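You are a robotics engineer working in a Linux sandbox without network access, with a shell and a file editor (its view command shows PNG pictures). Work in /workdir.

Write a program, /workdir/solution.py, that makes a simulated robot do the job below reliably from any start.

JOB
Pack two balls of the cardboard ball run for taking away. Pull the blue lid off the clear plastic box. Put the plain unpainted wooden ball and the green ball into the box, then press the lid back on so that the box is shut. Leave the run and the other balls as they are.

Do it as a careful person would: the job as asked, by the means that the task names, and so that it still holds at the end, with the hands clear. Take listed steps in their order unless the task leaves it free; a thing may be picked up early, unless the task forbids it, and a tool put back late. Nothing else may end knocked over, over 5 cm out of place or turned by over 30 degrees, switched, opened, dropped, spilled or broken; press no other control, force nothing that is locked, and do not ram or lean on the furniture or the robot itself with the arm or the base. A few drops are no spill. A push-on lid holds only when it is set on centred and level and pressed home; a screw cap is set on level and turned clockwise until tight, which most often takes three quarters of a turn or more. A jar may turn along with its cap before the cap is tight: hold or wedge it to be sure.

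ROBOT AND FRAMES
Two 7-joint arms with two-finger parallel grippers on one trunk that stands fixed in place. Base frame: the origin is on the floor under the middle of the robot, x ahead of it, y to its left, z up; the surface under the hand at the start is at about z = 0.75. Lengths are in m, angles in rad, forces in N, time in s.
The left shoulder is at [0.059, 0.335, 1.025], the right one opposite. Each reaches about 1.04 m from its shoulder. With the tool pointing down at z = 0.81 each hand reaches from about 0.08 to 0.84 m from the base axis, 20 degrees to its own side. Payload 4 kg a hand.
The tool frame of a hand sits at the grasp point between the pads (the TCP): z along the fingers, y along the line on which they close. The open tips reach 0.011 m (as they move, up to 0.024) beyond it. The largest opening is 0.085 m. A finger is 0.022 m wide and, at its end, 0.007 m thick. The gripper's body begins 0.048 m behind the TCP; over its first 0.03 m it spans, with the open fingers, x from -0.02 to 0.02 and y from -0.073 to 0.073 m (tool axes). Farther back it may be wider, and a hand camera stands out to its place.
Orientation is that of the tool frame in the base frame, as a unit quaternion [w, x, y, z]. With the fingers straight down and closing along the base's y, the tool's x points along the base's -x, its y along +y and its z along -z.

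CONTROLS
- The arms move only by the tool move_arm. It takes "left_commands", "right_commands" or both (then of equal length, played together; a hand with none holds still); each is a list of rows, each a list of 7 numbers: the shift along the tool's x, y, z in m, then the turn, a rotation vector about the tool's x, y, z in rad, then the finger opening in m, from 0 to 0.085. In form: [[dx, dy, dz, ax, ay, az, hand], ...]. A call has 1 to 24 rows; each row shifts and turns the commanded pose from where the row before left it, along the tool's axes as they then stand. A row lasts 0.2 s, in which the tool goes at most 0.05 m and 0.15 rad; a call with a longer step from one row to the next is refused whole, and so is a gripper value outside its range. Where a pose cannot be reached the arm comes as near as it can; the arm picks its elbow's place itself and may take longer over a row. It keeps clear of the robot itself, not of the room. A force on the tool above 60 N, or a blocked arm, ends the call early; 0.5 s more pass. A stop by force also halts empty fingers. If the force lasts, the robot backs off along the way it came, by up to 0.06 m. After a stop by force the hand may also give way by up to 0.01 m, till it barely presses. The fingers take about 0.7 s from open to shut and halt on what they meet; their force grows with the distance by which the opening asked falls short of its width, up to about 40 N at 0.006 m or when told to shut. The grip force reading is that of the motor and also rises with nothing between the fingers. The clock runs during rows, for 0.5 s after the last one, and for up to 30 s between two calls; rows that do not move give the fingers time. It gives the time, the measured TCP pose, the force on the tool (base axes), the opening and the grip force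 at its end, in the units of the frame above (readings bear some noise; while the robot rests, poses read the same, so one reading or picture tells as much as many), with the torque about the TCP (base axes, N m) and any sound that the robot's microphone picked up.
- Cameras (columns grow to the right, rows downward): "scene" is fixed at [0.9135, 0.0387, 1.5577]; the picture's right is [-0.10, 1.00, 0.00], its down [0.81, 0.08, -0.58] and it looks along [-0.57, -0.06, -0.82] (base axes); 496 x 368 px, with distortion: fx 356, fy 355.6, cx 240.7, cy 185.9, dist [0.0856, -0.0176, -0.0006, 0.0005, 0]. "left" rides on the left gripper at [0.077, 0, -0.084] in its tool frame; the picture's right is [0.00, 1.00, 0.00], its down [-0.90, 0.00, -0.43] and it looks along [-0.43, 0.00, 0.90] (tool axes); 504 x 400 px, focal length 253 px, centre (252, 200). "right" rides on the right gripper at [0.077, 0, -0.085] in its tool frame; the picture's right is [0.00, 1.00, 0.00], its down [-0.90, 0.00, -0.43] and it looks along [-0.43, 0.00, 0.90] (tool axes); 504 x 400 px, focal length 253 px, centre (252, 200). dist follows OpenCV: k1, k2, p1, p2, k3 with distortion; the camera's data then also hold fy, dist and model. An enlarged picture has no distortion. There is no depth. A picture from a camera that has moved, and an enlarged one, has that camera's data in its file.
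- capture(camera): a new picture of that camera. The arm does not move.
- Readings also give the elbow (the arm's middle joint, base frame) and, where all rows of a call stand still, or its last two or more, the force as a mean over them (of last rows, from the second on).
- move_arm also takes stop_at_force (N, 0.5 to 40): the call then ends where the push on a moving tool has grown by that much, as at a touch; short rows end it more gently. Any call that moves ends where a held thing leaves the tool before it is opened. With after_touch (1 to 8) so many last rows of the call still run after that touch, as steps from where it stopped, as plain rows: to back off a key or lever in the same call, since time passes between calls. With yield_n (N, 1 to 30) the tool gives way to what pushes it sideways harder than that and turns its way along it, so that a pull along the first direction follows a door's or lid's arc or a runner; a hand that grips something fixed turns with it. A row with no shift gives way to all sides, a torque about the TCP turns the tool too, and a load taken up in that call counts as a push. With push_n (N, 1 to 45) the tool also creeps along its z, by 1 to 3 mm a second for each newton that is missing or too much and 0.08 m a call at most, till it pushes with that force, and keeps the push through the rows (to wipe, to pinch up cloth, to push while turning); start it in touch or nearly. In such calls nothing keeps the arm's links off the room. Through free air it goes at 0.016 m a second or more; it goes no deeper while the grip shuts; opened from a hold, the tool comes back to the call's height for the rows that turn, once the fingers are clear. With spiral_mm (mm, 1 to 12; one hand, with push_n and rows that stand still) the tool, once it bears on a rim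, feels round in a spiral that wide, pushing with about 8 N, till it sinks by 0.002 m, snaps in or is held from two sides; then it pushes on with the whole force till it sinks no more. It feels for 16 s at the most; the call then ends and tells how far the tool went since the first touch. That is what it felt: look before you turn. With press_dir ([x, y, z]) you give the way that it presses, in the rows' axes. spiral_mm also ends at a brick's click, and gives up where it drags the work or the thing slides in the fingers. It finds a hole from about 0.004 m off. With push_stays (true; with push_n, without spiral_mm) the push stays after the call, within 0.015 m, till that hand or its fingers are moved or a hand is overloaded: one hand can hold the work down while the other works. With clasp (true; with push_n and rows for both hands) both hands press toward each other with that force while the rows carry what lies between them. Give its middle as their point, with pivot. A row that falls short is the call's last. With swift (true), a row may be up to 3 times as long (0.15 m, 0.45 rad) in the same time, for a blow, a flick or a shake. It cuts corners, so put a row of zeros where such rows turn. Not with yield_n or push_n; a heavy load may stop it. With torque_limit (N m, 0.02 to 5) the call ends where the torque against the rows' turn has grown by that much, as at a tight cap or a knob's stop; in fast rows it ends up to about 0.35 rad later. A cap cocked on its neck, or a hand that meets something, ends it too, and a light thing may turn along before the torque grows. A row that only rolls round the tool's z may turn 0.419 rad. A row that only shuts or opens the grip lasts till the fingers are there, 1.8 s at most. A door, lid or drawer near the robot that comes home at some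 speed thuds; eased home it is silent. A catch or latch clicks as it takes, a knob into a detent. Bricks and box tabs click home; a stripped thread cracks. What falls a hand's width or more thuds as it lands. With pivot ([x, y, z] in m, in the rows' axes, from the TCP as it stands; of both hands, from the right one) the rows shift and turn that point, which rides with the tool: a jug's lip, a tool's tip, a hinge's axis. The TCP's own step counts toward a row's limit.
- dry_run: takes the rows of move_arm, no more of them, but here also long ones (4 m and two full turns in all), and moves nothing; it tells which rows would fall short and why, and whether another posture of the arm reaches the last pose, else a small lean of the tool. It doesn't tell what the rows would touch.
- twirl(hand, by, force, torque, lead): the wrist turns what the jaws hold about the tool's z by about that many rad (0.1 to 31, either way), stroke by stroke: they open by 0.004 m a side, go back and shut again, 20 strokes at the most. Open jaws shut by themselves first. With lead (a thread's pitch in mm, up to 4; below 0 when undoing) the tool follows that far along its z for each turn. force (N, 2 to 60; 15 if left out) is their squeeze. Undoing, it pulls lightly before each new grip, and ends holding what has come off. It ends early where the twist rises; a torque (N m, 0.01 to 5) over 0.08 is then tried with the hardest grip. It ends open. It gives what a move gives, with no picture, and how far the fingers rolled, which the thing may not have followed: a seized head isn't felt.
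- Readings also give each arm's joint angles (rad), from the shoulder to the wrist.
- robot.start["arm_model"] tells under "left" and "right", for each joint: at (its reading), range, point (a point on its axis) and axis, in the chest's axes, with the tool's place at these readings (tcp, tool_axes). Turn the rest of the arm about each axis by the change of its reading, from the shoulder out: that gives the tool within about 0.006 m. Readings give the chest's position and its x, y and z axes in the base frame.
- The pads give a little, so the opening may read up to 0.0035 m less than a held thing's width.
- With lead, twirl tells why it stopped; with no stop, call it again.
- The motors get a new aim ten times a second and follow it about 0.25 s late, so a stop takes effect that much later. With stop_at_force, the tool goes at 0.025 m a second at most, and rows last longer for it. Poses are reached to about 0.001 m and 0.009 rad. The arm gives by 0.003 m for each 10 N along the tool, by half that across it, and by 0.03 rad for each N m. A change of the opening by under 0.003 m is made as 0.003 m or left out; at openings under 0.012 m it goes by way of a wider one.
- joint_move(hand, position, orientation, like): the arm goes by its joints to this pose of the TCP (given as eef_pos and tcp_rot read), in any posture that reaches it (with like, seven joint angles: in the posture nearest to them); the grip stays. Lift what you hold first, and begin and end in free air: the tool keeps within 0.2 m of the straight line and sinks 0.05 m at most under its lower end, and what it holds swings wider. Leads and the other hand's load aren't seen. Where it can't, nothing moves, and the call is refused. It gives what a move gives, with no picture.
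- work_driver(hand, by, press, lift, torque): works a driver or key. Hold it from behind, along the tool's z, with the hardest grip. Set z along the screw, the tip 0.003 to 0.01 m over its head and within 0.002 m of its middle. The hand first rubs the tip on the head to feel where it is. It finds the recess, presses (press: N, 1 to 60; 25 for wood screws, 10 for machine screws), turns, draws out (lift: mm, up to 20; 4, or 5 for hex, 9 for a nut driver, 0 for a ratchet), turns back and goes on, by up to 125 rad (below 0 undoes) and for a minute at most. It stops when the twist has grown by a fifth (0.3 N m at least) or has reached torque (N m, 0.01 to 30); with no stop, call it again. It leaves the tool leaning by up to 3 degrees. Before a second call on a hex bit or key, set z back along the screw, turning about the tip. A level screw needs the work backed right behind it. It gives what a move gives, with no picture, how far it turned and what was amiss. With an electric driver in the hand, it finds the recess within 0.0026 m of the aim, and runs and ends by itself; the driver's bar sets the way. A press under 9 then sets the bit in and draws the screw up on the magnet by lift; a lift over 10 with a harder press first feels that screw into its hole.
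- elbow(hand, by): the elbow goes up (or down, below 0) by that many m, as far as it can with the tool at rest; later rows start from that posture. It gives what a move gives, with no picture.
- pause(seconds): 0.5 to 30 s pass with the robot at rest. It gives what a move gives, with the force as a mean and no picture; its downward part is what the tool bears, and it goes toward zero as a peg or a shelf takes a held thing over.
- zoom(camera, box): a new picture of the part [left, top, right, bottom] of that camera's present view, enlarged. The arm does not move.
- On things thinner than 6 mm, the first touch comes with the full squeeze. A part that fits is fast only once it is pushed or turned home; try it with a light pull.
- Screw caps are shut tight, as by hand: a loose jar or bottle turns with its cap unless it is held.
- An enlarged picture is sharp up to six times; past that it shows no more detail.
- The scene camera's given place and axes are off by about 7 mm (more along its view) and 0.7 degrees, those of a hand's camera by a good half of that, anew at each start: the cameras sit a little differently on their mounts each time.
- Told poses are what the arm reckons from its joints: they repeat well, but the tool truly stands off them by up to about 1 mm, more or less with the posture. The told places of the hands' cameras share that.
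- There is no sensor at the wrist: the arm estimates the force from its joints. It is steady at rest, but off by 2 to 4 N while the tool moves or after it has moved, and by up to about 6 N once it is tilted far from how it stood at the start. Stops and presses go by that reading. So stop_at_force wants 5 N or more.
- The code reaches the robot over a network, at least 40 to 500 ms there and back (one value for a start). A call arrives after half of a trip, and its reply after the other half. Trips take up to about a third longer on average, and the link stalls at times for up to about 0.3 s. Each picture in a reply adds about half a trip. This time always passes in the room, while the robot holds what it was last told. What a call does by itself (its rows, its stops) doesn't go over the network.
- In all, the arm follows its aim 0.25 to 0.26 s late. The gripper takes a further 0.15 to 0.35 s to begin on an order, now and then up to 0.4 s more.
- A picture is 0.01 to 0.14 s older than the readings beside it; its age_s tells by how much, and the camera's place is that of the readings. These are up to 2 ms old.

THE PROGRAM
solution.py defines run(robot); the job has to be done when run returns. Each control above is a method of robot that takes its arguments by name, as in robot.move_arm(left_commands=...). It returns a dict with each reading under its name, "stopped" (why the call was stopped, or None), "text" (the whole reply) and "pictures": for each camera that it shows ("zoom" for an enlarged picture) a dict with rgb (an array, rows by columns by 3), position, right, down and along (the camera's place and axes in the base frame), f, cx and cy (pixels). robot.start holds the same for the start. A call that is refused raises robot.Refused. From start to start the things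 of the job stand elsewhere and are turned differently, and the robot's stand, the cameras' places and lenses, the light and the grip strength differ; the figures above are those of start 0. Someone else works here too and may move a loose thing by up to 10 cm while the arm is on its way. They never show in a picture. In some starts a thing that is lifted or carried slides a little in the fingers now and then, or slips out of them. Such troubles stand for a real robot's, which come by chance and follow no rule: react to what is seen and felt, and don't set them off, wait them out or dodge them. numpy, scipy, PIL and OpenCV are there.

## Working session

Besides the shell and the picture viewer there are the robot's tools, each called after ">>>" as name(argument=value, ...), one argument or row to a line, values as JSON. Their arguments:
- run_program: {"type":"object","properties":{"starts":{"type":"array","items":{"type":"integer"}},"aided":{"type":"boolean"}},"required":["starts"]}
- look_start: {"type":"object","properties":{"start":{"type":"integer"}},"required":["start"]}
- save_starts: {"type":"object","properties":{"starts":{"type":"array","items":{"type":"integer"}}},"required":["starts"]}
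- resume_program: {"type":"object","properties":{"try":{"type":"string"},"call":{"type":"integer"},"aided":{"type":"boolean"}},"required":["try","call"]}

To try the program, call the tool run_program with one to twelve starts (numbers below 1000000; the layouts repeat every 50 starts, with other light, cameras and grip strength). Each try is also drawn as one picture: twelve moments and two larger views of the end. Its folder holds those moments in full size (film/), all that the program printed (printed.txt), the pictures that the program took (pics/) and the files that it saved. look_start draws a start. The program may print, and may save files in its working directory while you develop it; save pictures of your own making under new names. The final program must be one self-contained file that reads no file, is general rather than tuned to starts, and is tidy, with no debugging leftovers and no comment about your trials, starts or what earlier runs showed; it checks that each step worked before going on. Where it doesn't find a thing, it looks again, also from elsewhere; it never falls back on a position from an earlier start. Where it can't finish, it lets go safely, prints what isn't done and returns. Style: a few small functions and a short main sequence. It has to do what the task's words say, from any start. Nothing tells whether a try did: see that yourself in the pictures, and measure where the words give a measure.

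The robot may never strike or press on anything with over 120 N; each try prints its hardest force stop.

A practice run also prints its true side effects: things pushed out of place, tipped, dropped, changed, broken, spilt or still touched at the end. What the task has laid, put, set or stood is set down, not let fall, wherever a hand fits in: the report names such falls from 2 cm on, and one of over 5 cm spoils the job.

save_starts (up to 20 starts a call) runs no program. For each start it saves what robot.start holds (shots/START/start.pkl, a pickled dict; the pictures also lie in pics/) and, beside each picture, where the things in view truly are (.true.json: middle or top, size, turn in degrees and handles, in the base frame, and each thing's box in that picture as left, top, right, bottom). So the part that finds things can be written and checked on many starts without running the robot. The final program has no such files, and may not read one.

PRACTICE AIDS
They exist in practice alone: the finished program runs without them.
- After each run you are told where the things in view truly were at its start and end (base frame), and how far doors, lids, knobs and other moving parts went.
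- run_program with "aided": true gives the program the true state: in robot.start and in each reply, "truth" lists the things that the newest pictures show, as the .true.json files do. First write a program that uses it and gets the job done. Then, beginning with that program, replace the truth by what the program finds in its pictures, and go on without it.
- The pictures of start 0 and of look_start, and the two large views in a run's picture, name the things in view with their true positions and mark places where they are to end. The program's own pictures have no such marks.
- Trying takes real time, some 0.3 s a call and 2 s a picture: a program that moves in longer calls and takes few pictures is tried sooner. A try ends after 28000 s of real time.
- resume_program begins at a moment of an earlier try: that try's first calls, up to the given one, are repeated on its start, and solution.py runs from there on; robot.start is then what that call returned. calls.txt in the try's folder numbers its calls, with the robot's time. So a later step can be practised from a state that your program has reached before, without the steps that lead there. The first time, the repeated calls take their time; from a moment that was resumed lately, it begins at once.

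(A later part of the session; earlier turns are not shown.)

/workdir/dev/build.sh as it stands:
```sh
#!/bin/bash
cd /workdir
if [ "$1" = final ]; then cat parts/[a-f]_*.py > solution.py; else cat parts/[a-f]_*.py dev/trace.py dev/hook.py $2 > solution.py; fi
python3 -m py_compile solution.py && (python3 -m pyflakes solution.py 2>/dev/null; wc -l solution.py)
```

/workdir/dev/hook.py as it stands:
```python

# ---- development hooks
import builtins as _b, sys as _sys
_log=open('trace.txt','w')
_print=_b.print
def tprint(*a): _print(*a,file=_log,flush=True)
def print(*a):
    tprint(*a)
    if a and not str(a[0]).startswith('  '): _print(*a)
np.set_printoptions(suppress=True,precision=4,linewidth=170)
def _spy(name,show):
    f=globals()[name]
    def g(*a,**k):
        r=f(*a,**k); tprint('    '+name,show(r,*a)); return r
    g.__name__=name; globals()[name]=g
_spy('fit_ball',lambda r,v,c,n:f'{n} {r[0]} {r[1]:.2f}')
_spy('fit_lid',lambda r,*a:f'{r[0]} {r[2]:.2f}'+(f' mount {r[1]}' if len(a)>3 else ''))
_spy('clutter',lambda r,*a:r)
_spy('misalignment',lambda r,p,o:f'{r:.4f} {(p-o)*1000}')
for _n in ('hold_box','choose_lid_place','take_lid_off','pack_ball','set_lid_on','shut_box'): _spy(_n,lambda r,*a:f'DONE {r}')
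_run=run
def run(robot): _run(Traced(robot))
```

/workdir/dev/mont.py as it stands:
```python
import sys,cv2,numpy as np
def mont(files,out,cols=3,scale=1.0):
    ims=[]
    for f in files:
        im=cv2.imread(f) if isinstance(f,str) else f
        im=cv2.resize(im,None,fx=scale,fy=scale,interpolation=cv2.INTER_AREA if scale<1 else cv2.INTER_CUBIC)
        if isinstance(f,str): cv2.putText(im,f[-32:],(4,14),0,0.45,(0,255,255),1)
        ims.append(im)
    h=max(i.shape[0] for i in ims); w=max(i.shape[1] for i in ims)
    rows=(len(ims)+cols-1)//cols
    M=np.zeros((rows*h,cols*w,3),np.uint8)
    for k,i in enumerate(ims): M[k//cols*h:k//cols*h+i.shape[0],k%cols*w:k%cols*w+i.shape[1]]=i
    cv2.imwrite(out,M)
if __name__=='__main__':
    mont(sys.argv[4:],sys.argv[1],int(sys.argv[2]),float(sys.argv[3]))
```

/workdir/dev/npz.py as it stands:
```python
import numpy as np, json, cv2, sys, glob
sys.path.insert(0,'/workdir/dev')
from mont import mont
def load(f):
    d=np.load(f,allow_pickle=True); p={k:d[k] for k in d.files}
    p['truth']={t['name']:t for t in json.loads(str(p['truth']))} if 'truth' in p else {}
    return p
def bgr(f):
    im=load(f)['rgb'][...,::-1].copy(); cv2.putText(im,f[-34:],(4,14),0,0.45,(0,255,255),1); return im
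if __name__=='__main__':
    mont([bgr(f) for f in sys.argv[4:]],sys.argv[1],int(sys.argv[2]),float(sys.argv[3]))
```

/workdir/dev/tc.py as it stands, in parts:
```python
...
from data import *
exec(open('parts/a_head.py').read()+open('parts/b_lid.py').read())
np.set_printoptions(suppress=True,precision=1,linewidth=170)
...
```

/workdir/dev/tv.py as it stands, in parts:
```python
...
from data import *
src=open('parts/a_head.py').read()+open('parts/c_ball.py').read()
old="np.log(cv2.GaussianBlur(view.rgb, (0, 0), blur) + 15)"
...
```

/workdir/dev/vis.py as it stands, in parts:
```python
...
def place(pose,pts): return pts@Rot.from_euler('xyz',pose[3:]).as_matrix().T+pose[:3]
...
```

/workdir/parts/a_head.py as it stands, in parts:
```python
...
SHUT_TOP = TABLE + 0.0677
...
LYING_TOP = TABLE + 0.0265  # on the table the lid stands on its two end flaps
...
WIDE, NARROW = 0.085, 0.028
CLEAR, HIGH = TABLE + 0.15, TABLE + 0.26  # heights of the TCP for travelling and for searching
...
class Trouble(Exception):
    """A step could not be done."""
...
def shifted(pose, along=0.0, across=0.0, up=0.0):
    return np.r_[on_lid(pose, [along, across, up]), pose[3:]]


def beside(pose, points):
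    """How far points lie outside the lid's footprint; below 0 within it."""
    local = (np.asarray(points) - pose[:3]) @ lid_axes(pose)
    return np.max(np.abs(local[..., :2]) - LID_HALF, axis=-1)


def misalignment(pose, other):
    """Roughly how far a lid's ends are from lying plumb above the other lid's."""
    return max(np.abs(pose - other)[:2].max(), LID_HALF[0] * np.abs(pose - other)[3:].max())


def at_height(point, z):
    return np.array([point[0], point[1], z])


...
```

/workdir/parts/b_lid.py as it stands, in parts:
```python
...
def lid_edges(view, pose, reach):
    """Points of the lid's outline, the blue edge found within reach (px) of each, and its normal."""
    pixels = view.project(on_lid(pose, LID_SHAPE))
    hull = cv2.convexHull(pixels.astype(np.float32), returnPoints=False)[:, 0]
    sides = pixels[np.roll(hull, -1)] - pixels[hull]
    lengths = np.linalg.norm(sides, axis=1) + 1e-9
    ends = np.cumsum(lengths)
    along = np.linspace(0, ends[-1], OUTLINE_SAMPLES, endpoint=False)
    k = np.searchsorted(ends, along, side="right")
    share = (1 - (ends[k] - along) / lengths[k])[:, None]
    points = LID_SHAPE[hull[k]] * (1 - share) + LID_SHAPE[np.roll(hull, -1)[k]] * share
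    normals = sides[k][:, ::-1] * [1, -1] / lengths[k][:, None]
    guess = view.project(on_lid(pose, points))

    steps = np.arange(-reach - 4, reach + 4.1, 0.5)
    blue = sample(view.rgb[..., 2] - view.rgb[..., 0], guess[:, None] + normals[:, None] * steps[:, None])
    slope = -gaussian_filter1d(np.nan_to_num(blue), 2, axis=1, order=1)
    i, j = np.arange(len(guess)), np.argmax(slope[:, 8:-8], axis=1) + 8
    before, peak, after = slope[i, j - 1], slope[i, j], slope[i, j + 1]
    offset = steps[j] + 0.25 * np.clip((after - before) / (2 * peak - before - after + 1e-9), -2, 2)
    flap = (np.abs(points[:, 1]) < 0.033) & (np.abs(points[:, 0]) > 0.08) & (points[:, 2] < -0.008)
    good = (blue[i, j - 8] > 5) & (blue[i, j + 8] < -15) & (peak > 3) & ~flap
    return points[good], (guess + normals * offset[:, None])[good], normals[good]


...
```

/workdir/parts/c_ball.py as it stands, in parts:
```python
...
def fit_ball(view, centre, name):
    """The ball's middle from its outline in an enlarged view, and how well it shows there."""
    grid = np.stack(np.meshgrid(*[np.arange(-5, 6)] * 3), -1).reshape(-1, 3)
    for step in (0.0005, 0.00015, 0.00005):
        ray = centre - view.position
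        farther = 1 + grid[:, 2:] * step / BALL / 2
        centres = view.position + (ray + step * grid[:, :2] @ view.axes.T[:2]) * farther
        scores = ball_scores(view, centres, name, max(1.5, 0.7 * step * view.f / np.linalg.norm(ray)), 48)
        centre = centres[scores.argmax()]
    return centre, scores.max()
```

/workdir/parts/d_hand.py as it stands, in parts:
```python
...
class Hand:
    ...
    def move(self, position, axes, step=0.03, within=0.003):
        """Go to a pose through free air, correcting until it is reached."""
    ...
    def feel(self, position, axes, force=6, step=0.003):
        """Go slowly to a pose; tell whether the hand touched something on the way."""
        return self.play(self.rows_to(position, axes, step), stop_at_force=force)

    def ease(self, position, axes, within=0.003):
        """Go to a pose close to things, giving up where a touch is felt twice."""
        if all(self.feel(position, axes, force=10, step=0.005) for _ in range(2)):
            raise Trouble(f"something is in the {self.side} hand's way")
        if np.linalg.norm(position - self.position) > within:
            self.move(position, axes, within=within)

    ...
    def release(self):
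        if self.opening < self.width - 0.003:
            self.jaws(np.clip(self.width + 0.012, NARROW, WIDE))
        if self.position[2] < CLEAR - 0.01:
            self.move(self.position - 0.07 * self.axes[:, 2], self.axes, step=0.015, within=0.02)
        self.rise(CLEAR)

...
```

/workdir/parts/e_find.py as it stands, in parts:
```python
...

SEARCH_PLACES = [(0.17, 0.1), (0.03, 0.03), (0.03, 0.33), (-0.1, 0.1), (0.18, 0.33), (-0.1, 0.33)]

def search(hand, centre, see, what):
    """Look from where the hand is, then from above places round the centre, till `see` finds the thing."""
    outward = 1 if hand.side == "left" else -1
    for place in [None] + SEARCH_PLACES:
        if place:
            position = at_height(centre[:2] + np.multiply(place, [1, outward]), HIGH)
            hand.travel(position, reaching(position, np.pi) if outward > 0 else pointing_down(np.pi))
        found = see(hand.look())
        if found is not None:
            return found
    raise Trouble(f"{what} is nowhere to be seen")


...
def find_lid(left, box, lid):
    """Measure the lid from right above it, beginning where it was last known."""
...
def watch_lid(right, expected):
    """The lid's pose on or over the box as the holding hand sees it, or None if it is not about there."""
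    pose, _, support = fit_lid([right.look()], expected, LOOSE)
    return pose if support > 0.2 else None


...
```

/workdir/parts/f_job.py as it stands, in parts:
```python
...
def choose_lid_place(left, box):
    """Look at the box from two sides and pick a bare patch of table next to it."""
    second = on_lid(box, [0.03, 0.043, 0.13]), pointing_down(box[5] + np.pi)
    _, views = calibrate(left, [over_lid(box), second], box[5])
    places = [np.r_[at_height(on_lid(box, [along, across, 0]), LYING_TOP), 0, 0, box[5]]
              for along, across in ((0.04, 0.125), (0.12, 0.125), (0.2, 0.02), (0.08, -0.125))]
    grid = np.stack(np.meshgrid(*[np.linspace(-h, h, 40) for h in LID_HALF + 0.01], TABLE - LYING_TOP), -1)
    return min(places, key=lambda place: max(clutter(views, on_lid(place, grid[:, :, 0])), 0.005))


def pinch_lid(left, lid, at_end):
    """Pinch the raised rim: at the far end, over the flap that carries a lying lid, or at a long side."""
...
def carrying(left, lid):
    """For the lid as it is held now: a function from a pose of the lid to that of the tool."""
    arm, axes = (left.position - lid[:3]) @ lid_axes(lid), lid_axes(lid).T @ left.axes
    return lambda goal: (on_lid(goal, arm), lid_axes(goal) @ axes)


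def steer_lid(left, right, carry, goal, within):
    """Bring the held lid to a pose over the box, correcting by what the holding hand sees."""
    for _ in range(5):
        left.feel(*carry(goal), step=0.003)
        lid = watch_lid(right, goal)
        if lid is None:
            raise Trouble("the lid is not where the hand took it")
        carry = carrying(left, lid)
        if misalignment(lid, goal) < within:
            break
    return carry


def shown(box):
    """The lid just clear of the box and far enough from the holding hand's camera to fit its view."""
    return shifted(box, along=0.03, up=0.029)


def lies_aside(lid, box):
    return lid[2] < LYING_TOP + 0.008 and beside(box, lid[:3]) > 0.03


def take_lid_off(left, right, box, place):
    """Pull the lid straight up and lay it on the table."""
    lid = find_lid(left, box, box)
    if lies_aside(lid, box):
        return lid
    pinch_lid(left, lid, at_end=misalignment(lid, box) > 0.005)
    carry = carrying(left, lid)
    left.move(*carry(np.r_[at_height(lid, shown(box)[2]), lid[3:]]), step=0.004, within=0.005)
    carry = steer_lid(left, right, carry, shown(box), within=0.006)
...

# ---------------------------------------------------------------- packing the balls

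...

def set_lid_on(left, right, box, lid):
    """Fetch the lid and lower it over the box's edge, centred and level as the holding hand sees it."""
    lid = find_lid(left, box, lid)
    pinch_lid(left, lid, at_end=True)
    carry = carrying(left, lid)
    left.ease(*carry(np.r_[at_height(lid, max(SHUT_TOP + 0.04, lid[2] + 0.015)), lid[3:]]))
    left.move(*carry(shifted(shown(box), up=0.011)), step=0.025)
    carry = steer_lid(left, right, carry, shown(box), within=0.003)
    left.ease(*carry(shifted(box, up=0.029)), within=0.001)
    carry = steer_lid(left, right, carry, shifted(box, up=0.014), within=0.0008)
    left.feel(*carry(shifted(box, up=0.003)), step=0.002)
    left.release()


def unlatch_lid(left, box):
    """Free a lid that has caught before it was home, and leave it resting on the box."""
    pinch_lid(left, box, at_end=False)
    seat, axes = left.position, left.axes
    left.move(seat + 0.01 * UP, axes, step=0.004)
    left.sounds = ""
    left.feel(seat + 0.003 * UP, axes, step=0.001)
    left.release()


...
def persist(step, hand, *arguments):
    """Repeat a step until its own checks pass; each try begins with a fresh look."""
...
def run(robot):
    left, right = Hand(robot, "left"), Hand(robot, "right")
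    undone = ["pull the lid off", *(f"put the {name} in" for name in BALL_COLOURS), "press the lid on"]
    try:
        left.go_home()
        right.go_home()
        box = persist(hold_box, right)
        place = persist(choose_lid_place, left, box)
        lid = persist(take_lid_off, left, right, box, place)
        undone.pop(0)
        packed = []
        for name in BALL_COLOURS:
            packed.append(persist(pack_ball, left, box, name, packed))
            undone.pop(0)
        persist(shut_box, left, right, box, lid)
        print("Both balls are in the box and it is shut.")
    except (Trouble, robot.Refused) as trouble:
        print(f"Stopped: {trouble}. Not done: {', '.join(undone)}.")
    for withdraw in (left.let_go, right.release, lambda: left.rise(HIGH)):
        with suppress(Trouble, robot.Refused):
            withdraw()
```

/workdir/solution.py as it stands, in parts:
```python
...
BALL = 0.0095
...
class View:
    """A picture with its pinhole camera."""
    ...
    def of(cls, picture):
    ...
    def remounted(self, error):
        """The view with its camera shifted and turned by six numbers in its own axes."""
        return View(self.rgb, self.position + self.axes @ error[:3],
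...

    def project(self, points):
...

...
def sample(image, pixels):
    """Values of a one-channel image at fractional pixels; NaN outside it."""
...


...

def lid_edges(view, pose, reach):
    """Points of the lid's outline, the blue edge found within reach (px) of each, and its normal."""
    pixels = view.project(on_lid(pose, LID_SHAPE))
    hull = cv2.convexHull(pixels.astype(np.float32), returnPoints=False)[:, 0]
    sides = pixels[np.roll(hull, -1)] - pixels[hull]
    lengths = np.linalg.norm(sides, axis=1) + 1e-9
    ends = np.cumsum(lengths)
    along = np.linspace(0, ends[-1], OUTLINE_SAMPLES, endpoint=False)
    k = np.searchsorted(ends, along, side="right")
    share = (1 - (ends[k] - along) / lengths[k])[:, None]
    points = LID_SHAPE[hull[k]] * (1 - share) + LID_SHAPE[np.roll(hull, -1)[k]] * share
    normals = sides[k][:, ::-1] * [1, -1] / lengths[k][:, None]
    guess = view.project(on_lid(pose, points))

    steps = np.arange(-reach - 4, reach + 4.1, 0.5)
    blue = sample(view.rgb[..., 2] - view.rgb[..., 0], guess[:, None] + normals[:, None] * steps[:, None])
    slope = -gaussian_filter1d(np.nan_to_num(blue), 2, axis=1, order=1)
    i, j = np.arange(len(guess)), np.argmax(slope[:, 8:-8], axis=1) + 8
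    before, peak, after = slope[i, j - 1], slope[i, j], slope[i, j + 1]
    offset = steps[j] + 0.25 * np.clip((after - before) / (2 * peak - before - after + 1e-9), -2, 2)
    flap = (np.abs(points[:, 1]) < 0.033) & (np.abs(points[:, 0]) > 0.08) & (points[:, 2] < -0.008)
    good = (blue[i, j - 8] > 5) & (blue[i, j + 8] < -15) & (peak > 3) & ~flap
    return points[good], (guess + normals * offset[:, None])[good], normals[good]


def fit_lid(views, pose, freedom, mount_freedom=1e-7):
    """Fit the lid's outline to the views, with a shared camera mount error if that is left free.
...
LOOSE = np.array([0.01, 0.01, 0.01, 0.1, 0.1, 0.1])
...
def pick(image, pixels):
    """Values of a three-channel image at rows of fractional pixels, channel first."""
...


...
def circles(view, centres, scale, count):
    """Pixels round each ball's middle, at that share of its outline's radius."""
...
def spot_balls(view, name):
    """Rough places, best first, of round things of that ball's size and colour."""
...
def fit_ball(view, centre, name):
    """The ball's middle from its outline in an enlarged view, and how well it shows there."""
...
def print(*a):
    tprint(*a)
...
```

View /workdir/view/a.png

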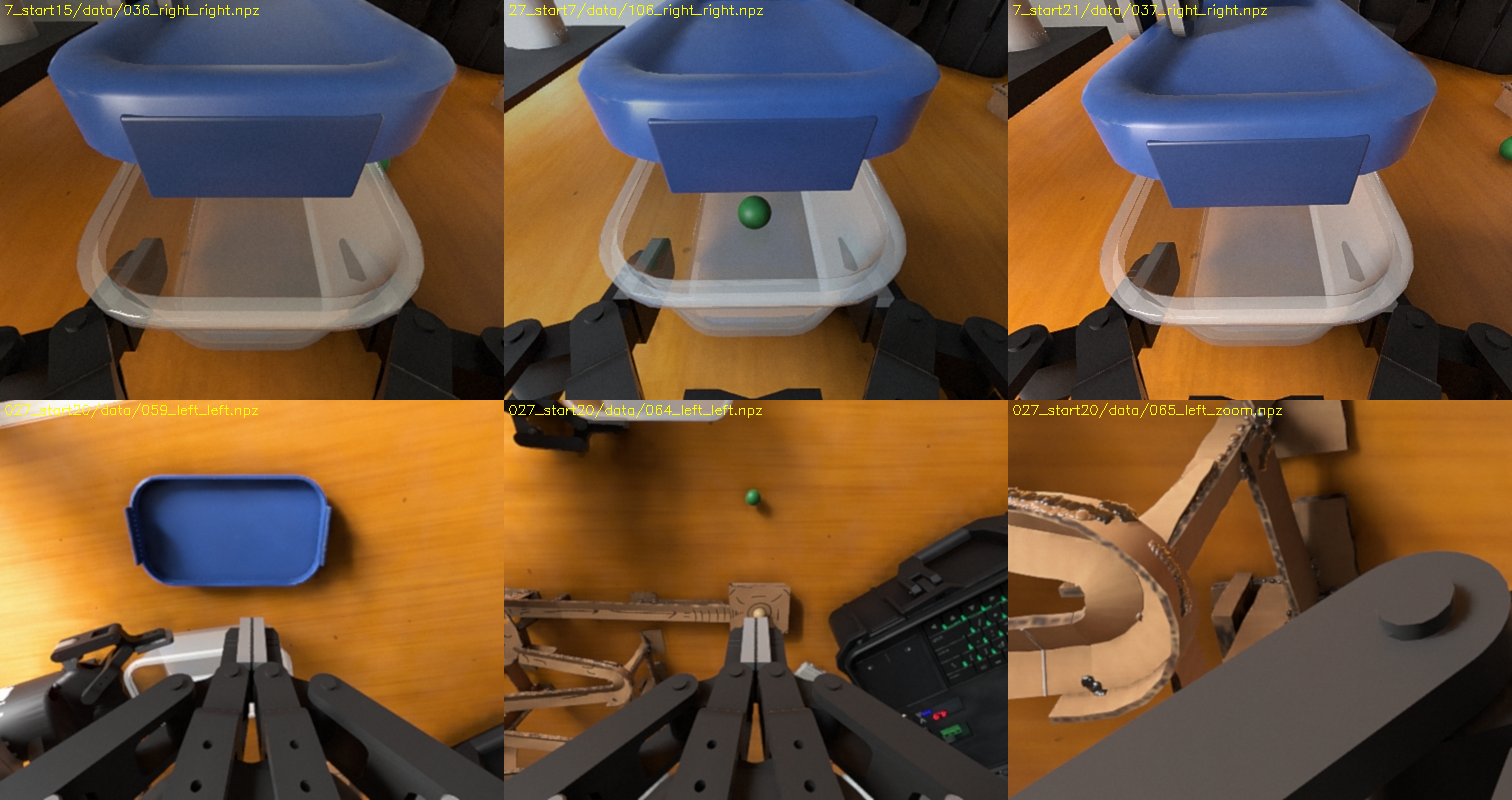

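```bash
cd /workdir; grep -B4 "0.8207 0.0569" runs/027_start20/trace.txt | cut -c1-120; sed -n '/#66 /,/#90 /p' runs/027_start20/trace.txt | cut -c1-100; grep -n "TRUE\|^ *#3[6-9]\|^ *#4[0-2]" runs/027_start20/calls.txt | head; ls runs/027_start20/film
```

```text
    fit_ball wooden ball [ 0.6573 -0.0493  0.8122] 0.48
  #75 t=117.9 l [0.3518, 0.0501, 1.0103] F=[1, -1, -1] w=0.0000   
  #77 PIC left left
  #78 PIC left zoom
    fit_ball wooden ball [0.8207 0.0569 0.7062] 0.77
  #66 t=107.0 l [0.479, -0.0195, 1.0104] F=[0, -2, 1] w=0.0000   
  #68 PIC left left
  #69 PIC left zoom
    fit_ball wooden ball [ 0.6791 -0.2943  0.7808] 0.51
  #70 t=112.3 l [0.4789, 0.2805, 1.0105] F=[1, -2, -2] w=0.0000   
  #72 PIC left left
  #73 PIC left zoom
    fit_ball wooden ball [0.7415 0.0396 0.7534] 0.53
  #74 PIC left zoom
    fit_ball wooden ball [ 0.6573 -0.0493  0.8122] 0.48
  #75 t=117.9 l [0.3518, 0.0501, 1.0103] F=[1, -1, -1] w=0.0000   
  #77 PIC left left
  #78 PIC left zoom
    fit_ball wooden ball [0.8207 0.0569 0.7062] 0.77
  #79 t=123.9 l [0.6293, 0.2813, 1.0106] F=[1, -1, 0] w=0.0000   
  #81 PIC left left
  #82 PIC left zoom
    fit_ball wooden ball [0.7391 0.0276 0.739 ] 0.55
  #83 t=129.2 l [0.3506, 0.2799, 1.0094] F=[1, -1, -1] w=0.0000   
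  #85 PIC left left
pack_ball: the wooden ball is nowhere to be seen
  #87 PIC left left
  #88 t=136.2 l [0.6176, 0.0494, 1.011] F=[0, -1, -1] w=0.0000   
  #90 PIC left left
00_0s.png
01_30s.png
02_48s.png
03_72s.png
04_96s.png
05_114s.png
06_146s.png
07_172s.png
08_214s.png
09_265s.png
10_311s.png
11_367s.png
```

```bash
cd /workdir; D=runs/027_start20/data; python3 dev/npz.py view/a.png 3 1 $D/077_left_left.npz $D/078_left_zoom.npz $D/068_left_left.npz $D/072_left_left.npz $D/073_left_zoom.npz $D/081_left_left.npz
```

```text
(no output)
```

View /workdir/view/a.png

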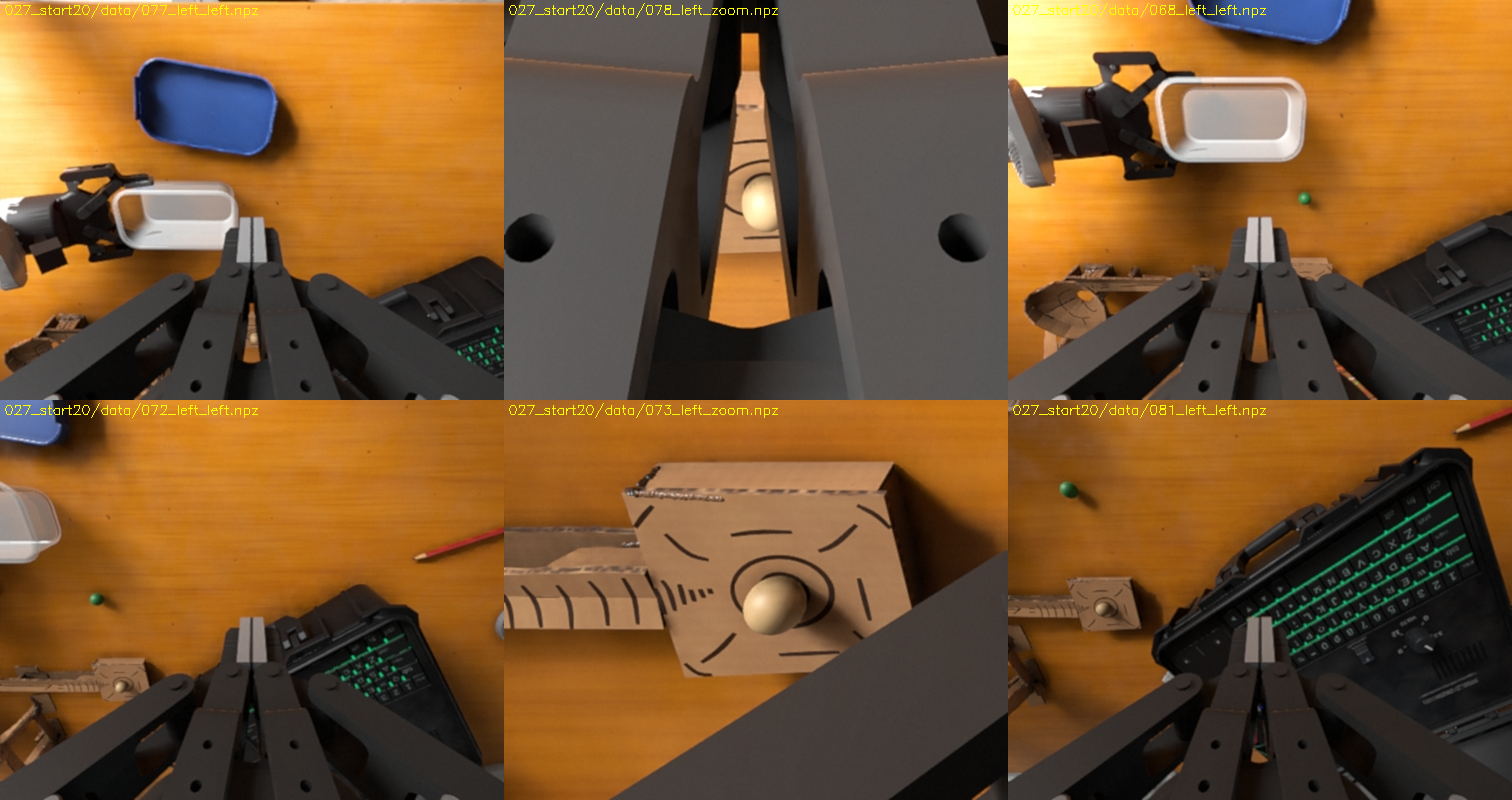

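```bash
cd /workdir; dev/build.sh final >/dev/null; cat dev/data.py | head -40; cat > dev/t20.py <<'E'
import sys; sys.path.insert(0,'/workdir')
from solution import *
np.set_printoptions(suppress=True,precision=4,linewidth=170)
def load(f,m):
    z=np.load(f); return View.of({k:z[k] for k in z.files}).remounted(np.array(m))
m=[-0.0001,0.0053,-0.0023,-0.0019,0.0003,0]
D='runs/027_start20/data/'
for a,b in (('072_left_left','073_left_zoom'),('081_left_left','082_left_zoom')):
    v=load(D+a+'.npz',m); z=load(D+b+'.npz',m)
    true=np.array([0.724,0.057,0.778])
    print('rough',spot_balls(v,'wooden ball'),'true px',z.project(true), 'rough px',z.project(spot_balls(v,'wooden ball')[0]))
    print(fit_ball(z,true,'wooden ball'))
    c,_=fit_ball(z,true,'wooden ball')
    for sc in (0.35,0.7):
        r,g,b_=pick(z.rgb,circles(z,c[None],sc,8))[:,0]
        print(r.round(),(g/r).round(2),(b_/g).round(2))
E
python3 dev/t20.py
```

```text
import json,glob,pickle,numpy as np,sys
sys.path.insert(0,'/workdir/dev')
from npz import load
def truth(f):
    t=json.load(open(f))
    if isinstance(t,dict): t=[v for v in t.values() if isinstance(v,list)][0]
    return {x['name']:x for x in t}
def shots():
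    for s in range(30):
        st=pickle.load(open(f'/workdir/shots/{s}/start.pkl','rb'))
        T={}
        for c in('left','right','scene'): T.update(truth(f'/workdir/shots/{s}/pics/000_{c}.true.json'))
        yield s,st,T
def pictures(pattern='runs/*/data/*.npz',with_shots=True):
    if with_shots:
        for s,st,T in shots():
            for c in('left','right','scene'): yield f'shot{s}_{c}',st['pictures'][c],T
    for f in sorted(glob.glob('/workdir/'+pattern)):
        p=load(f); yield f[14:],p,p['truth']
rough [array([0.7286, 0.0477, 0.769 ]), array([ 0.6986, -0.0981,  0.769 ])] true px [265.7758 211.1091] rough px [254.1067 201.7167]
(array([0.7207, 0.0598, 0.7789]), np.float64(0.8374853509115253))
[112. 112. 152. 200. 236. 236. 194. 151.] [0.75 0.76 0.8  0.83 0.84 0.84 0.81 0.78] [0.65 0.68 0.7  0.71 0.76 0.78 0.71 0.68]
[ 74.  78. 100. 200. 245. 235. 176. 101.] [0.65 0.7  0.78 0.83 0.85 0.84 0.81 0.73] [0.53 0.63 0.69 0.71 0.76 0.77 0.7  0.64]
rough [array([0.724, 0.047, 0.769])] true px [271.1565 216.2711] rough px [253.8027 202.2347]
(array([0.7234, 0.0579, 0.7766]), np.float64(0.8619486059563882))
[ 80.  79. 106. 161. 203. 211. 175. 119.] [0.72 0.73 0.78 0.81 0.84 0.83 0.8  0.76] [0.62 0.64 0.7  0.7  0.74 0.75 0.7  0.67]
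[ 74.  78.  75. 169. 236. 243. 177.  91.] [0.64 0.74 0.77 0.82 0.85 0.86 0.8  0.69] [0.54 0.64 0.66 0.7  0.77 0.79 0.69 0.59]
```

```bash
cd /workdir; python3 - <<'E'
p='parts/c_ball.py'
s=open(p).read()
s=s.replace("""    for step in (0.0005, 0.00015, 0.00005):
        ray = centre - view.position
        farther = 1 + grid[:, 2:] * step / BALL / 2
""","""    for step in (0.0015, 0.0005, 0.00015, 0.00005):
        ray = centre - view.position
        farther = 1 + grid[:, 2:] * min(step / BALL / 2, 0.02)
""")
open(p,'w').write(s)
E
dev/build.sh final; cat > dev/tzz.py <<'E'
import sys,glob,re; sys.path.insert(0,'/workdir')
from solution import *
from multiprocessing import Pool
np.set_printoptions(suppress=True,precision=4,linewidth=170)
def load(f,m):
    z=np.load(f); return View.of({k:z[k] for k in z.files}).remounted(np.array(m))
def one(d):
    out=[];m=np.zeros(6);last=None;pic=None
    for l in open(d+'/trace.txt'):
        k=re.match(r'\s+#(\d+) PIC (\w+) (\w+)',l)
        if k:
            f=f'{d}/data/{int(k[1]):03d}_{k[2]}_{k[3]}.npz'; side=k[2]
            if k[3]=='zoom': pic=f
            else: last=f
        if 'mount [' in l and side=='left': m=np.array(l.split('mount [')[1].split(']')[0].split(),float)
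        k=re.match(r'\s+fit_ball (\w+ ball) \[(.*)\] ([\d.]+)',l)
        if k:
            v,z=load(last,m),load(pic,m)
            c=spot_balls(v,k[1])
            if not c: continue
            r=min(c,key=lambda c:np.linalg.norm(z.project(c)-[252,200]))
            b,s=fit_ball(z,r,k[1]); out.append((pic,k[1][0],np.array(k[2].split(),float),float(k[3]),b,s))
            if len(out)>14: break
    return out
R=sum(Pool(8).map(one,sorted(glob.glob(sys.argv[1]))),[])
for pic,n,ob,os_,b,s in R:
    if np.linalg.norm(ob-b)>0.002 or abs(s-os_)>0.02 or s<0.8: print(pic[5:],n,ob,os_,b,round(s,2))
print(len(R))
E
nproc; time python3 dev/tzz.py 'runs/02[1367]_*'
```

```text
739 solution.py
2
021_start13/data/074_left_zoom.npz g [ 0.611  -0.1599  0.7492] 0.73 [ 0.6108 -0.1599  0.7494] 0.73
023_start0/data/053_left_zoom.npz w [ 0.6707 -0.0135  0.7694] 0.55 [ 0.6704 -0.0135  0.7697] 0.55
026_start16/data/048_left_zoom.npz w [ 0.4292 -0.2952  0.7446] 0.57 [ 0.429  -0.295   0.7447] 0.57
026_start16/data/049_left_zoom.npz w [ 0.5065 -0.2946  0.7402] 0.49 [ 0.5085 -0.2966  0.7381] 0.5
026_start16/data/050_left_zoom.npz w [ 0.4273 -0.0009  0.7623] 0.46 [ 0.4272 -0.0009  0.7624] 0.46
026_start9/data/057_left_zoom.npz w [ 0.7139 -0.0445  0.7885] 0.61 [ 0.7066 -0.0414  0.8006] 0.63
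026_start9/data/058_left_zoom.npz w [0.9478 0.0934 0.7823] 0.64 [0.9471 0.0932 0.7826] 0.64
026_start9/data/068_left_zoom.npz w [ 0.724  -0.0431  0.7783] 0.91 [ 0.7131 -0.0438  0.7903] 0.61
027_start20/data/065_left_zoom.npz w [ 0.8619 -0.1309  0.7702] 0.58 [ 0.8613 -0.1306  0.7709] 0.58
027_start20/data/069_left_zoom.npz w [ 0.6791 -0.2943  0.7808] 0.51 [ 0.6795 -0.2947  0.7803] 0.51
027_start20/data/073_left_zoom.npz w [0.7415 0.0396 0.7534] 0.53 [0.721  0.0596 0.7786] 0.84
027_start20/data/074_left_zoom.npz w [ 0.6573 -0.0493  0.8122] 0.48 [ 0.6403 -0.0202  0.8325] 0.48
027_start20/data/078_left_zoom.npz w [0.8207 0.0569 0.7062] 0.77 [0.8584 0.0568 0.679 ] 0.79
027_start20/data/082_left_zoom.npz w [0.7391 0.0276 0.739 ] 0.55 [0.7231 0.0582 0.7771] 0.86
027_start20/data/091_left_zoom.npz w [ 0.7064 -0.3267  0.744 ] 0.45 [ 0.7289 -0.3869  0.6894] 0.46
027_start20/data/098_left_zoom.npz w [0.742  0.0389 0.7526] 0.54 [0.7212 0.0592 0.7781] 0.83
027_start20/data/099_left_zoom.npz w [ 0.663  -0.0503  0.8068] 0.5 [ 0.7344 -0.1422  0.7198] 0.49
027_start20/data/103_left_zoom.npz w [0.8201 0.0559 0.7056] 0.7 [0.8579 0.0556 0.6784] 0.73
027_start20/data/107_left_zoom.npz w [ 0.7608 -0.0466  0.8093] 0.42 [ 0.7611 -0.0473  0.8088] 0.42
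027_start20/data/108_left_zoom.npz w [0.7399 0.0261 0.7372] 0.55 [0.7226 0.0588 0.7781] 0.85
027_start20/data/117_left_zoom.npz w [0.7582 0.0572 0.7064] 0.74 [0.7587 0.0573 0.7056] 0.74
027_start20/data/118_left_zoom.npz w [ 0.8589 -0.1292  0.7736] 0.59 [ 0.8597 -0.1296  0.7727] 0.59
027_start20/data/125_left_zoom.npz w [0.7406 0.0402 0.7545] 0.53 [0.7219 0.0589 0.7778] 0.84
027_start21/data/057_left_zoom.npz w [0.774  0.0074 0.7772] 0.88 [ 0.7931 -0.0011  0.7516] 0.6
027_start7/data/049_left_zoom.npz w [ 0.4418 -0.1751  0.7868] 0.4 [ 0.4647 -0.1953  0.7565] 0.41
144
real	0m25.069s
user	0m43.593s
sys	0m4.208s
```

```bash
cd /workdir; python3 - <<'E'
p='parts/c_ball.py'
s=open(p).read()
s=s.replace("""    grid = np.stack(np.meshgrid(*[np.arange(-5, 6)] * 3), -1).reshape(-1, 3)
    for step in (0.0015, 0.0005, 0.00015, 0.00005):
        ray = centre - view.position
        farther = 1 + grid[:, 2:] * min(step / BALL / 2, 0.02)
""","""    for step, count in ((0.0005, 15), (0.00015, 5), (0.00005, 5)):
        grid = np.mgrid[-count:count + 1, -count:count + 1, -5:6].reshape(3, -1).T
        ray = centre - view.position
        farther = 1 + grid[:, 2:] * step / BALL / 2
""")
open(p,'w').write(s)
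E
dev/build.sh final; time python3 dev/tzz.py 'runs/02[1367]_*'
```

```text
739 solution.py
021_start13/data/074_left_zoom.npz g [ 0.611  -0.1599  0.7492] 0.73 [ 0.611  -0.1599  0.7492] 0.73
023_start0/data/053_left_zoom.npz w [ 0.6707 -0.0135  0.7694] 0.55 [ 0.6708 -0.0135  0.7694] 0.55
026_start16/data/048_left_zoom.npz w [ 0.4292 -0.2952  0.7446] 0.57 [ 0.4291 -0.2951  0.7446] 0.57
026_start16/data/049_left_zoom.npz w [ 0.5065 -0.2946  0.7402] 0.49 [ 0.5084 -0.2965  0.7382] 0.49
026_start16/data/050_left_zoom.npz w [ 0.4273 -0.0009  0.7623] 0.46 [ 0.4272 -0.0009  0.7623] 0.46
026_start9/data/057_left_zoom.npz w [ 0.7139 -0.0445  0.7885] 0.61 [ 0.7242 -0.0433  0.7781] 0.91
026_start9/data/058_left_zoom.npz w [0.9478 0.0934 0.7823] 0.64 [0.9478 0.0933 0.7823] 0.64
027_start20/data/065_left_zoom.npz w [ 0.8619 -0.1309  0.7702] 0.58 [ 0.8619 -0.1309  0.7702] 0.58
027_start20/data/069_left_zoom.npz w [ 0.6791 -0.2943  0.7808] 0.51 [ 0.6791 -0.2943  0.7808] 0.51
027_start20/data/073_left_zoom.npz w [0.7415 0.0396 0.7534] 0.53 [0.7213 0.0594 0.7783] 0.84
027_start20/data/074_left_zoom.npz w [ 0.6573 -0.0493  0.8122] 0.48 [ 0.6573 -0.0493  0.8122] 0.48
027_start20/data/078_left_zoom.npz w [0.8207 0.0569 0.7062] 0.77 [0.8207 0.0569 0.7062] 0.77
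027_start20/data/082_left_zoom.npz w [0.7391 0.0276 0.739 ] 0.55 [0.7231 0.0583 0.7773] 0.86
027_start20/data/091_left_zoom.npz w [ 0.7064 -0.3267  0.744 ] 0.45 [ 0.7064 -0.3268  0.744 ] 0.45
027_start20/data/098_left_zoom.npz w [0.742  0.0389 0.7526] 0.54 [0.7209 0.0594 0.7785] 0.83
027_start20/data/099_left_zoom.npz w [ 0.663  -0.0503  0.8068] 0.5 [ 0.6545 -0.0363  0.8168] 0.5
027_start20/data/103_left_zoom.npz w [0.8201 0.0559 0.7056] 0.7 [0.6886 0.0512 0.7962] 0.67
027_start20/data/107_left_zoom.npz w [ 0.7608 -0.0466  0.8093] 0.42 [ 0.7608 -0.0466  0.8093] 0.42
027_start20/data/108_left_zoom.npz w [0.7399 0.0261 0.7372] 0.55 [0.7229 0.0583 0.7773] 0.85
027_start20/data/117_left_zoom.npz w [0.7582 0.0572 0.7064] 0.74 [0.7582 0.0573 0.7064] 0.74
027_start20/data/118_left_zoom.npz w [ 0.8589 -0.1292  0.7736] 0.59 [ 0.8589 -0.1292  0.7736] 0.59
027_start20/data/125_left_zoom.npz w [0.7406 0.0402 0.7545] 0.53 [0.7207 0.0597 0.779 ] 0.84
027_start7/data/049_left_zoom.npz w [ 0.4418 -0.1751  0.7868] 0.4 [ 0.465  -0.1955  0.7561] 0.41
144
real	0m31.220s
user	0m53.921s
sys	0m6.537s
```

```bash
cd /workdir; cat > dev/tl.py <<'E'
import sys,glob,re,inspect; sys.path.insert(0,'/workdir')
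import solution as S
from solution import *
np.set_printoptions(suppress=True,precision=1,linewidth=190)
src=inspect.getsource(S.lid_edges)
old="(blue[i, j - 8] > 5) & (blue[i, j + 8] < -15)"
assert old in src
V={'old':old,
 'dark':"((blue[i, j - 8] > 5) & (blue[i, j + 8] < -15) | (blue[i, j - 8] > 20) & (blue[i, j + 8] < 6) & (sample(view.rgb[...,2], guess[:, None] + normals[:, None] * steps[:, None])[i,j+8]<60))",
 'any':"(blue[i, j - 8] > 5) & (blue[i, j + 8] < np.minimum(5, blue[i, j - 8] - 20))"}
F={}
for k,v in V.items():
    ns=dict(vars(S)); exec(src.replace(old,v),ns); F[k]=ns['lid_edges']
def load(f,m):
    z=np.load(f); return View.of({k:z[k] for k in z.files}).remounted(np.array(m))
def cases(d):
    m={'left':np.zeros(6),'right':np.zeros(6)};f=None
    for l in open(d+'/trace.txt'):
        k=re.match(r'\s+#(\d+) PIC (\w+) (\w+)',l)
        if k: f=f'{d}/data/{int(k[1]):03d}_{k[2]}_{k[3]}.npz'; side=k[2]; continue
        if 'mount [' in l: m[side]=np.array(l.split('mount [')[1].split(']')[0].split(),float); f=None
        k=re.match(r'\s+fit_lid \[(.*?)\] ([\d.]+)',l)
        if k and f: yield f,side,m[side],np.array(k[1].split(),float),float(k[2]); f=None
if __name__=='__main__':
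  for d in sys.argv[1:]:
    n=0
    for f,side,m,p,s in cases(d):
        if side=='right' and 0.84<p[2]<0.85 and n<4:
            n+=1; v=load(f,m); o=[]
            for k in F:
                S.lid_edges=F[k]; q,_,s2=fit_lid([v],p,LOOSE); o.append(f'{k} {s2:.2f} {(q-p)*1000}')
            print(f[5:].replace('/data/',' ')[:-16],' | '.join(o))
E
python3 dev/tl.py runs/026_start15 runs/027_start15 runs/027_start7 runs/026_start7 runs/023_start5 runs/023_start4 runs/023_start1
```

```text
026_start15 053 old 0.06 [  0.5  -0.4   0.9 -17.3 -14.5 -55. ] | dark 0.19 [ 0.   0.3 -0.5  7.9 16.5  5.3] | any 0.19 [ 0.   0.3 -0.5  7.9 16.5  5.3]
026_start15 066 old 0.07 [  0.   -0.1   0.4  -5.8  -9.3 -11.9] | dark 0.20 [  0.2   0.    0.3  -3.6  -1.5 -21.2] | any 0.20 [  0.2   0.    0.3  -3.6  -1.5 -21.2]
026_start15 080 old 0.06 [  0.3   0.2   0.2  -5.    9.2 -22.3] | dark 0.20 [  0.1   0.1   0.8 -16.    2.7 -17. ] | any 0.20 [  0.1   0.1   0.8 -16.    2.7 -17. ]
026_start15 096 old 0.05 [-1.5 -0.3 -0.8 -6.7 27.1  3.1] | dark 0.19 [ -6.4  -2.1  -1.3 -31.4  32.9  58. ] | any 0.19 [ -6.4  -2.1  -1.3 -31.4  32.9  58.1]
027_start15 036 old 0.15 [-0.1  0.  -0.1  0.2  0.4  1.6] | dark 0.29 [-0.2  0.1 -0.3  5.6  8.5  4.9] | any 0.29 [-0.2  0.1 -0.3  5.5  9.2  5.5]
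027_start15 084 old 0.14 [-0.   0.  -0.5 -0.8  9.3  1. ] | dark 0.27 [ 0.2  0.1 -0.1 -8.1  7.4 -7.7] | any 0.30 [  0.8   0.1  -0.5  -9.6  14.2 -23. ]
027_start15 099 old 0.14 [  0.2   0.1  -0.6  -8.6  10.4 -10.3] | dark 0.27 [-0.4 -0.1  0.9  2.8 -9.3  7.5] | any 0.31 [ 0.1 -0.   0.5  1.  -2.3 -6.7]
027_start15 114 old 0.13 [ 0.3 -0.1 -0.1 -2.6  2.6 -6.3] | dark 0.28 [ -0.6  -0.2   1.2   3.9 -10.3  15.3] | any 0.31 [-0.1 -0.2  0.9  2.3 -5.5  4.3]
027_start7 037 old 0.23 [-0.1 -0.  -0.   0.2  0.3  1. ] | dark 0.34 [-0.5 -0.  -0.3  0.9  6.1 11.4] | any 0.36 [-0.5 -0.  -0.3  0.9  6.  11.5]
027_start7 106 old 0.19 [ 0.1 -0.1  0.1 -0.5 -1.7 -1.4] | dark 0.31 [-1.   0.  -0.3  1.2  5.8 22.4] | any 0.31 [-0.7  0.  -0.4  0.1  8.2 15.8]
027_start7 224 old 0.19 [  3.2   0.8   0.3  24.5  12.1 -70.6] | dark 0.18 [  3.7   0.6   0.6  17.5  12.4 -79.9] | any 0.21 [   5.     0.7    0.7   10.7    9.9 -113. ]
027_start7 252 old 0.19 [-0.7 -0.1  0.5  4.  -9.3 19.2] | dark 0.29 [-1.4 -0.1 -0.3  6.   5.6 37.5] | any 0.31 [-1.4 -0.  -0.4  5.2  7.2 35.6]
026_start7 035 old 0.20 [-0.  -0.1 -0.   0.1 -0.2  0.5] | dark 0.29 [-0.1 -0.1 -0.   0.5  0.5  2.5] | any 0.30 [-0.1 -0.1 -0.1  0.6  0.8  2.7]
026_start7 048 old 0.34 [ 0.  -0.1  0.   0.1  0.   0.1] | dark 0.46 [  0.3  -0.    0.2  -4.   -2.3 -11.6] | any 0.46 [  0.3  -0.    0.2  -4.   -2.3 -11.6]
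026_start7 120 old 0.34 [-0.7  0.2 -0.4  0.   6.6 13.4] | dark 0.43 [-0.4  0.1 -0.2 -1.4  3.1  7.3] | any 0.43 [-0.4  0.1 -0.2 -1.4  3.1  7.3]
026_start7 123 old 0.31 [ 0.1 -0.1  0.   0.5 -0.  -0. ] | dark 0.40 [ 0.  -0.1  0.  -0.   0.4  0.5] | any 0.40 [-0.  -0.   0.  -0.6  0.4  0.5]
023_start5 037 old 0.21 [ 0.1  0.  -0.   0.  -0.   0.3] | dark 0.32 [ 0.2  0.  -0.  -1.   0.  -4.9] | any 0.34 [ 0.2  0.1  0.  -1.1 -0.2 -3.9]
023_start5 108 old 0.36 [-0.   0.  -0.1  0.  -0.   0.1] | dark 0.47 [ 0.1 -0.   0.  -1.  -2.  -4. ] | any 0.47 [ 0.1 -0.   0.  -1.1 -1.9 -3.9]
023_start5 111 old 0.34 [ 0.1 -0.   0.   0.1 -0.4 -0.6] | dark 0.44 [ 0.1 -0.   0.  -0.3 -0.3 -2. ] | any 0.44 [ 0.1 -0.   0.  -0.6 -0.1 -1.9]
023_start4 039 old 0.32 [ 0.   0.  -0.  -0.1  0.  -0.2] | dark 0.39 [ 0.2  0.  -0.1  0.1  0.1 -4. ] | any 0.41 [ 0.1  0.  -0.  -0.2  0.2 -3.2]
023_start4 109 old 0.41 [-0.1  0.1 -0.1 -0.   0.1  0.1] | dark 0.51 [ 0.   0.  -0.1  2.1  1.2  1. ] | any 0.51 [ 0.   0.  -0.1  2.1  1.2  1. ]
023_start4 112 old 0.42 [-0.   0.  -0.   0.4 -0.   0. ] | dark 0.51 [ 0.1  0.  -0.   0.7 -0.3 -2.5] | any 0.51 [ 0.1  0.  -0.   0.7 -0.3 -2.5]
023_start1 036 old 0.43 [-0.   0.  -0.1 -0.   0.  -0. ] | dark 0.51 [ 0.1  0.  -0.1 -0.2  0.2 -3. ] | any 0.53 [ 0.1  0.  -0.1 -0.1  0.1 -3.1]
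023_start1 110 old 0.52 [-0.   0.1 -0.   0.  -0.   0.1] | dark 0.61 [ 0.1  0.   0.   0.1 -0.5 -3.4] | any 0.62 [ 0.1  0.   0.   0.1 -0.6 -3.5]
023_start1 113 old 0.49 [-0.   0.  -0.1  0.1 -0.   0. ] | dark 0.58 [ 0.1 -0.  -0.1  0.3 -0.6 -2.7] | any 0.58 [ 0.1 -0.  -0.1  0.3 -0.6 -2.7]
```

```bash
cd /workdir; python3 - <<'E'
p='parts/b_lid.py'
s=open(p).read()
s=s.replace("""    good = (blue[i, j - 8] > 5) & (blue[i, j + 8] < -15) & (peak > 3) & ~flap
""","""    inside, outside = blue[i, j - 8], blue[i, j + 8]
    good = (inside > 5) & (outside < np.minimum(5, inside - 20)) & (peak > 3) & ~flap
""")
open(p,'w').write(s)

p='parts/e_find.py'
s=open(p).read()
s=s.replace("SEARCH_PLACES = [(0.17, 0.1), (0.03, 0.03), (0.03, 0.33), (-0.1, 0.1), (0.18, 0.33), (-0.1, 0.33)]",
"SEARCH_PLACES = [(0.18, 0.1), (0.03, 0.15), (-0.1, 0.1), (-0.08, 0.35), (0.18, 0.33), (0.24, 0.05), (0.1, -0.1)]")
s=s.replace("""            position = at_height(centre[:2] + np.multiply(place, [1, outward]), HIGH)
""","""            hand.opening = WIDE
            position = at_height(centre[:2] + np.multiply(place, [1, outward]), HIGH)
""")
s=s.replace("return pose if support > 0.2 else None","return pose if support > 0.25 else None")
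open(p,'w').write(s)

p='parts/f_job.py'
s=open(p).read()
s=s.replace("((0.04, 0.125), (0.12, 0.125), (0.2, 0.02), (0.08, -0.125))","((0.18, 0.11), (0.19, 0), (0.04, 0.125), (0.08, -0.125))")
a=s.index("def steer_lid(")
b=s.index("# ---------------------------------------------------------------- packing the balls")
s=s[:a]+'''def raised(lid):
    """The lid moved straight up until its flaps clear the box."""
    return np.r_[at_height(lid, max(SHUT_TOP + 0.038, lid[2] + 0.02)), lid[3:]]


def past_end(box):
    """The lid leaves and meets the box lengthwise, because over a long side it would turn over if it fell."""
    return raised(shifted(box, along=0.19))


def take_lid_off(left, box, place):
    """Pull the lid straight up and lay it on the table."""
    lid = find_lid(left, box, box)
    pinch_lid(left, lid, at_end=misalignment(lid, box) > 0.005)
    carry = carrying(left, lid)
    left.move(*carry(raised(lid)), step=0.005, within=0.005)
    left.move(*carry(past_end(box)), step=0.025, within=0.006)
    left.move(*carry(raised(place) if abs(beside(box, place[:3])) < 0.09 else shifted(place, up=0.04)), step=0.025, within=0.006)
    left.ease(*carry(shifted(place, up=0.012)))
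    left.feel(*carry(shifted(place, up=-0.006)))
    left.release()
    lid = find_lid(left, box, place)
    if lid[2] > LYING_TOP + 0.008 or beside(box, lid[:3]) < 0.03:
        raise Trouble("the lid does not lie on the table")
    return lid


'''+s[b:]
s=s.replace("raised(place) if abs(beside(box, place[:3])) < 0.09 else shifted(place, up=0.04)","raised(place)")
a=s.index("def set_lid_on(")
b=s.index("def unlatch_lid(")
s=s[:a]+'''def steer_lid(left, right, carry, goal, within):
    """Bring the held lid to a pose over the box, correcting by what the holding hand sees of it."""
    for _ in range(5):
        left.feel(*carry(goal), step=0.002)
        lid = watch_lid(right, goal)
        if lid is None:
            break
        carry = carrying(left, lid)
        if misalignment(lid, goal) < within:
            break
    return carry


def set_lid_on(left, right, box, lid):
    """Fetch the lid and lower it over the box's edge, centred and level."""
    lid = find_lid(left, box, lid)
    pinch_lid(left, lid, at_end=True)
    carry = carrying(left, lid)
    left.ease(*carry(raised(lid)))
    if beside(box, lid[:3]) > 0:
        left.move(*carry(past_end(box)), step=0.025, within=0.006)
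    left.move(*carry(raised(shifted(box, along=0.01))), step=0.025)
    carry = steer_lid(left, right, carry, shifted(box, along=0.01, up=0.026), within=0.003)
    left.ease(*carry(shifted(box, up=0.027)), within=0.001)
    carry = steer_lid(left, right, carry, shifted(box, up=0.014), within=0.0008)
    left.feel(*carry(shifted(box, up=0.003)), step=0.002)
    left.release()


'''+s[b:]
s=s.replace("lid = persist(take_lid_off, left, right, box, place)","lid = persist(take_lid_off, left, box, place)")
open(p,'w').write(s)
E
dev/build.sh dev
```

```text
794 solution.py
```

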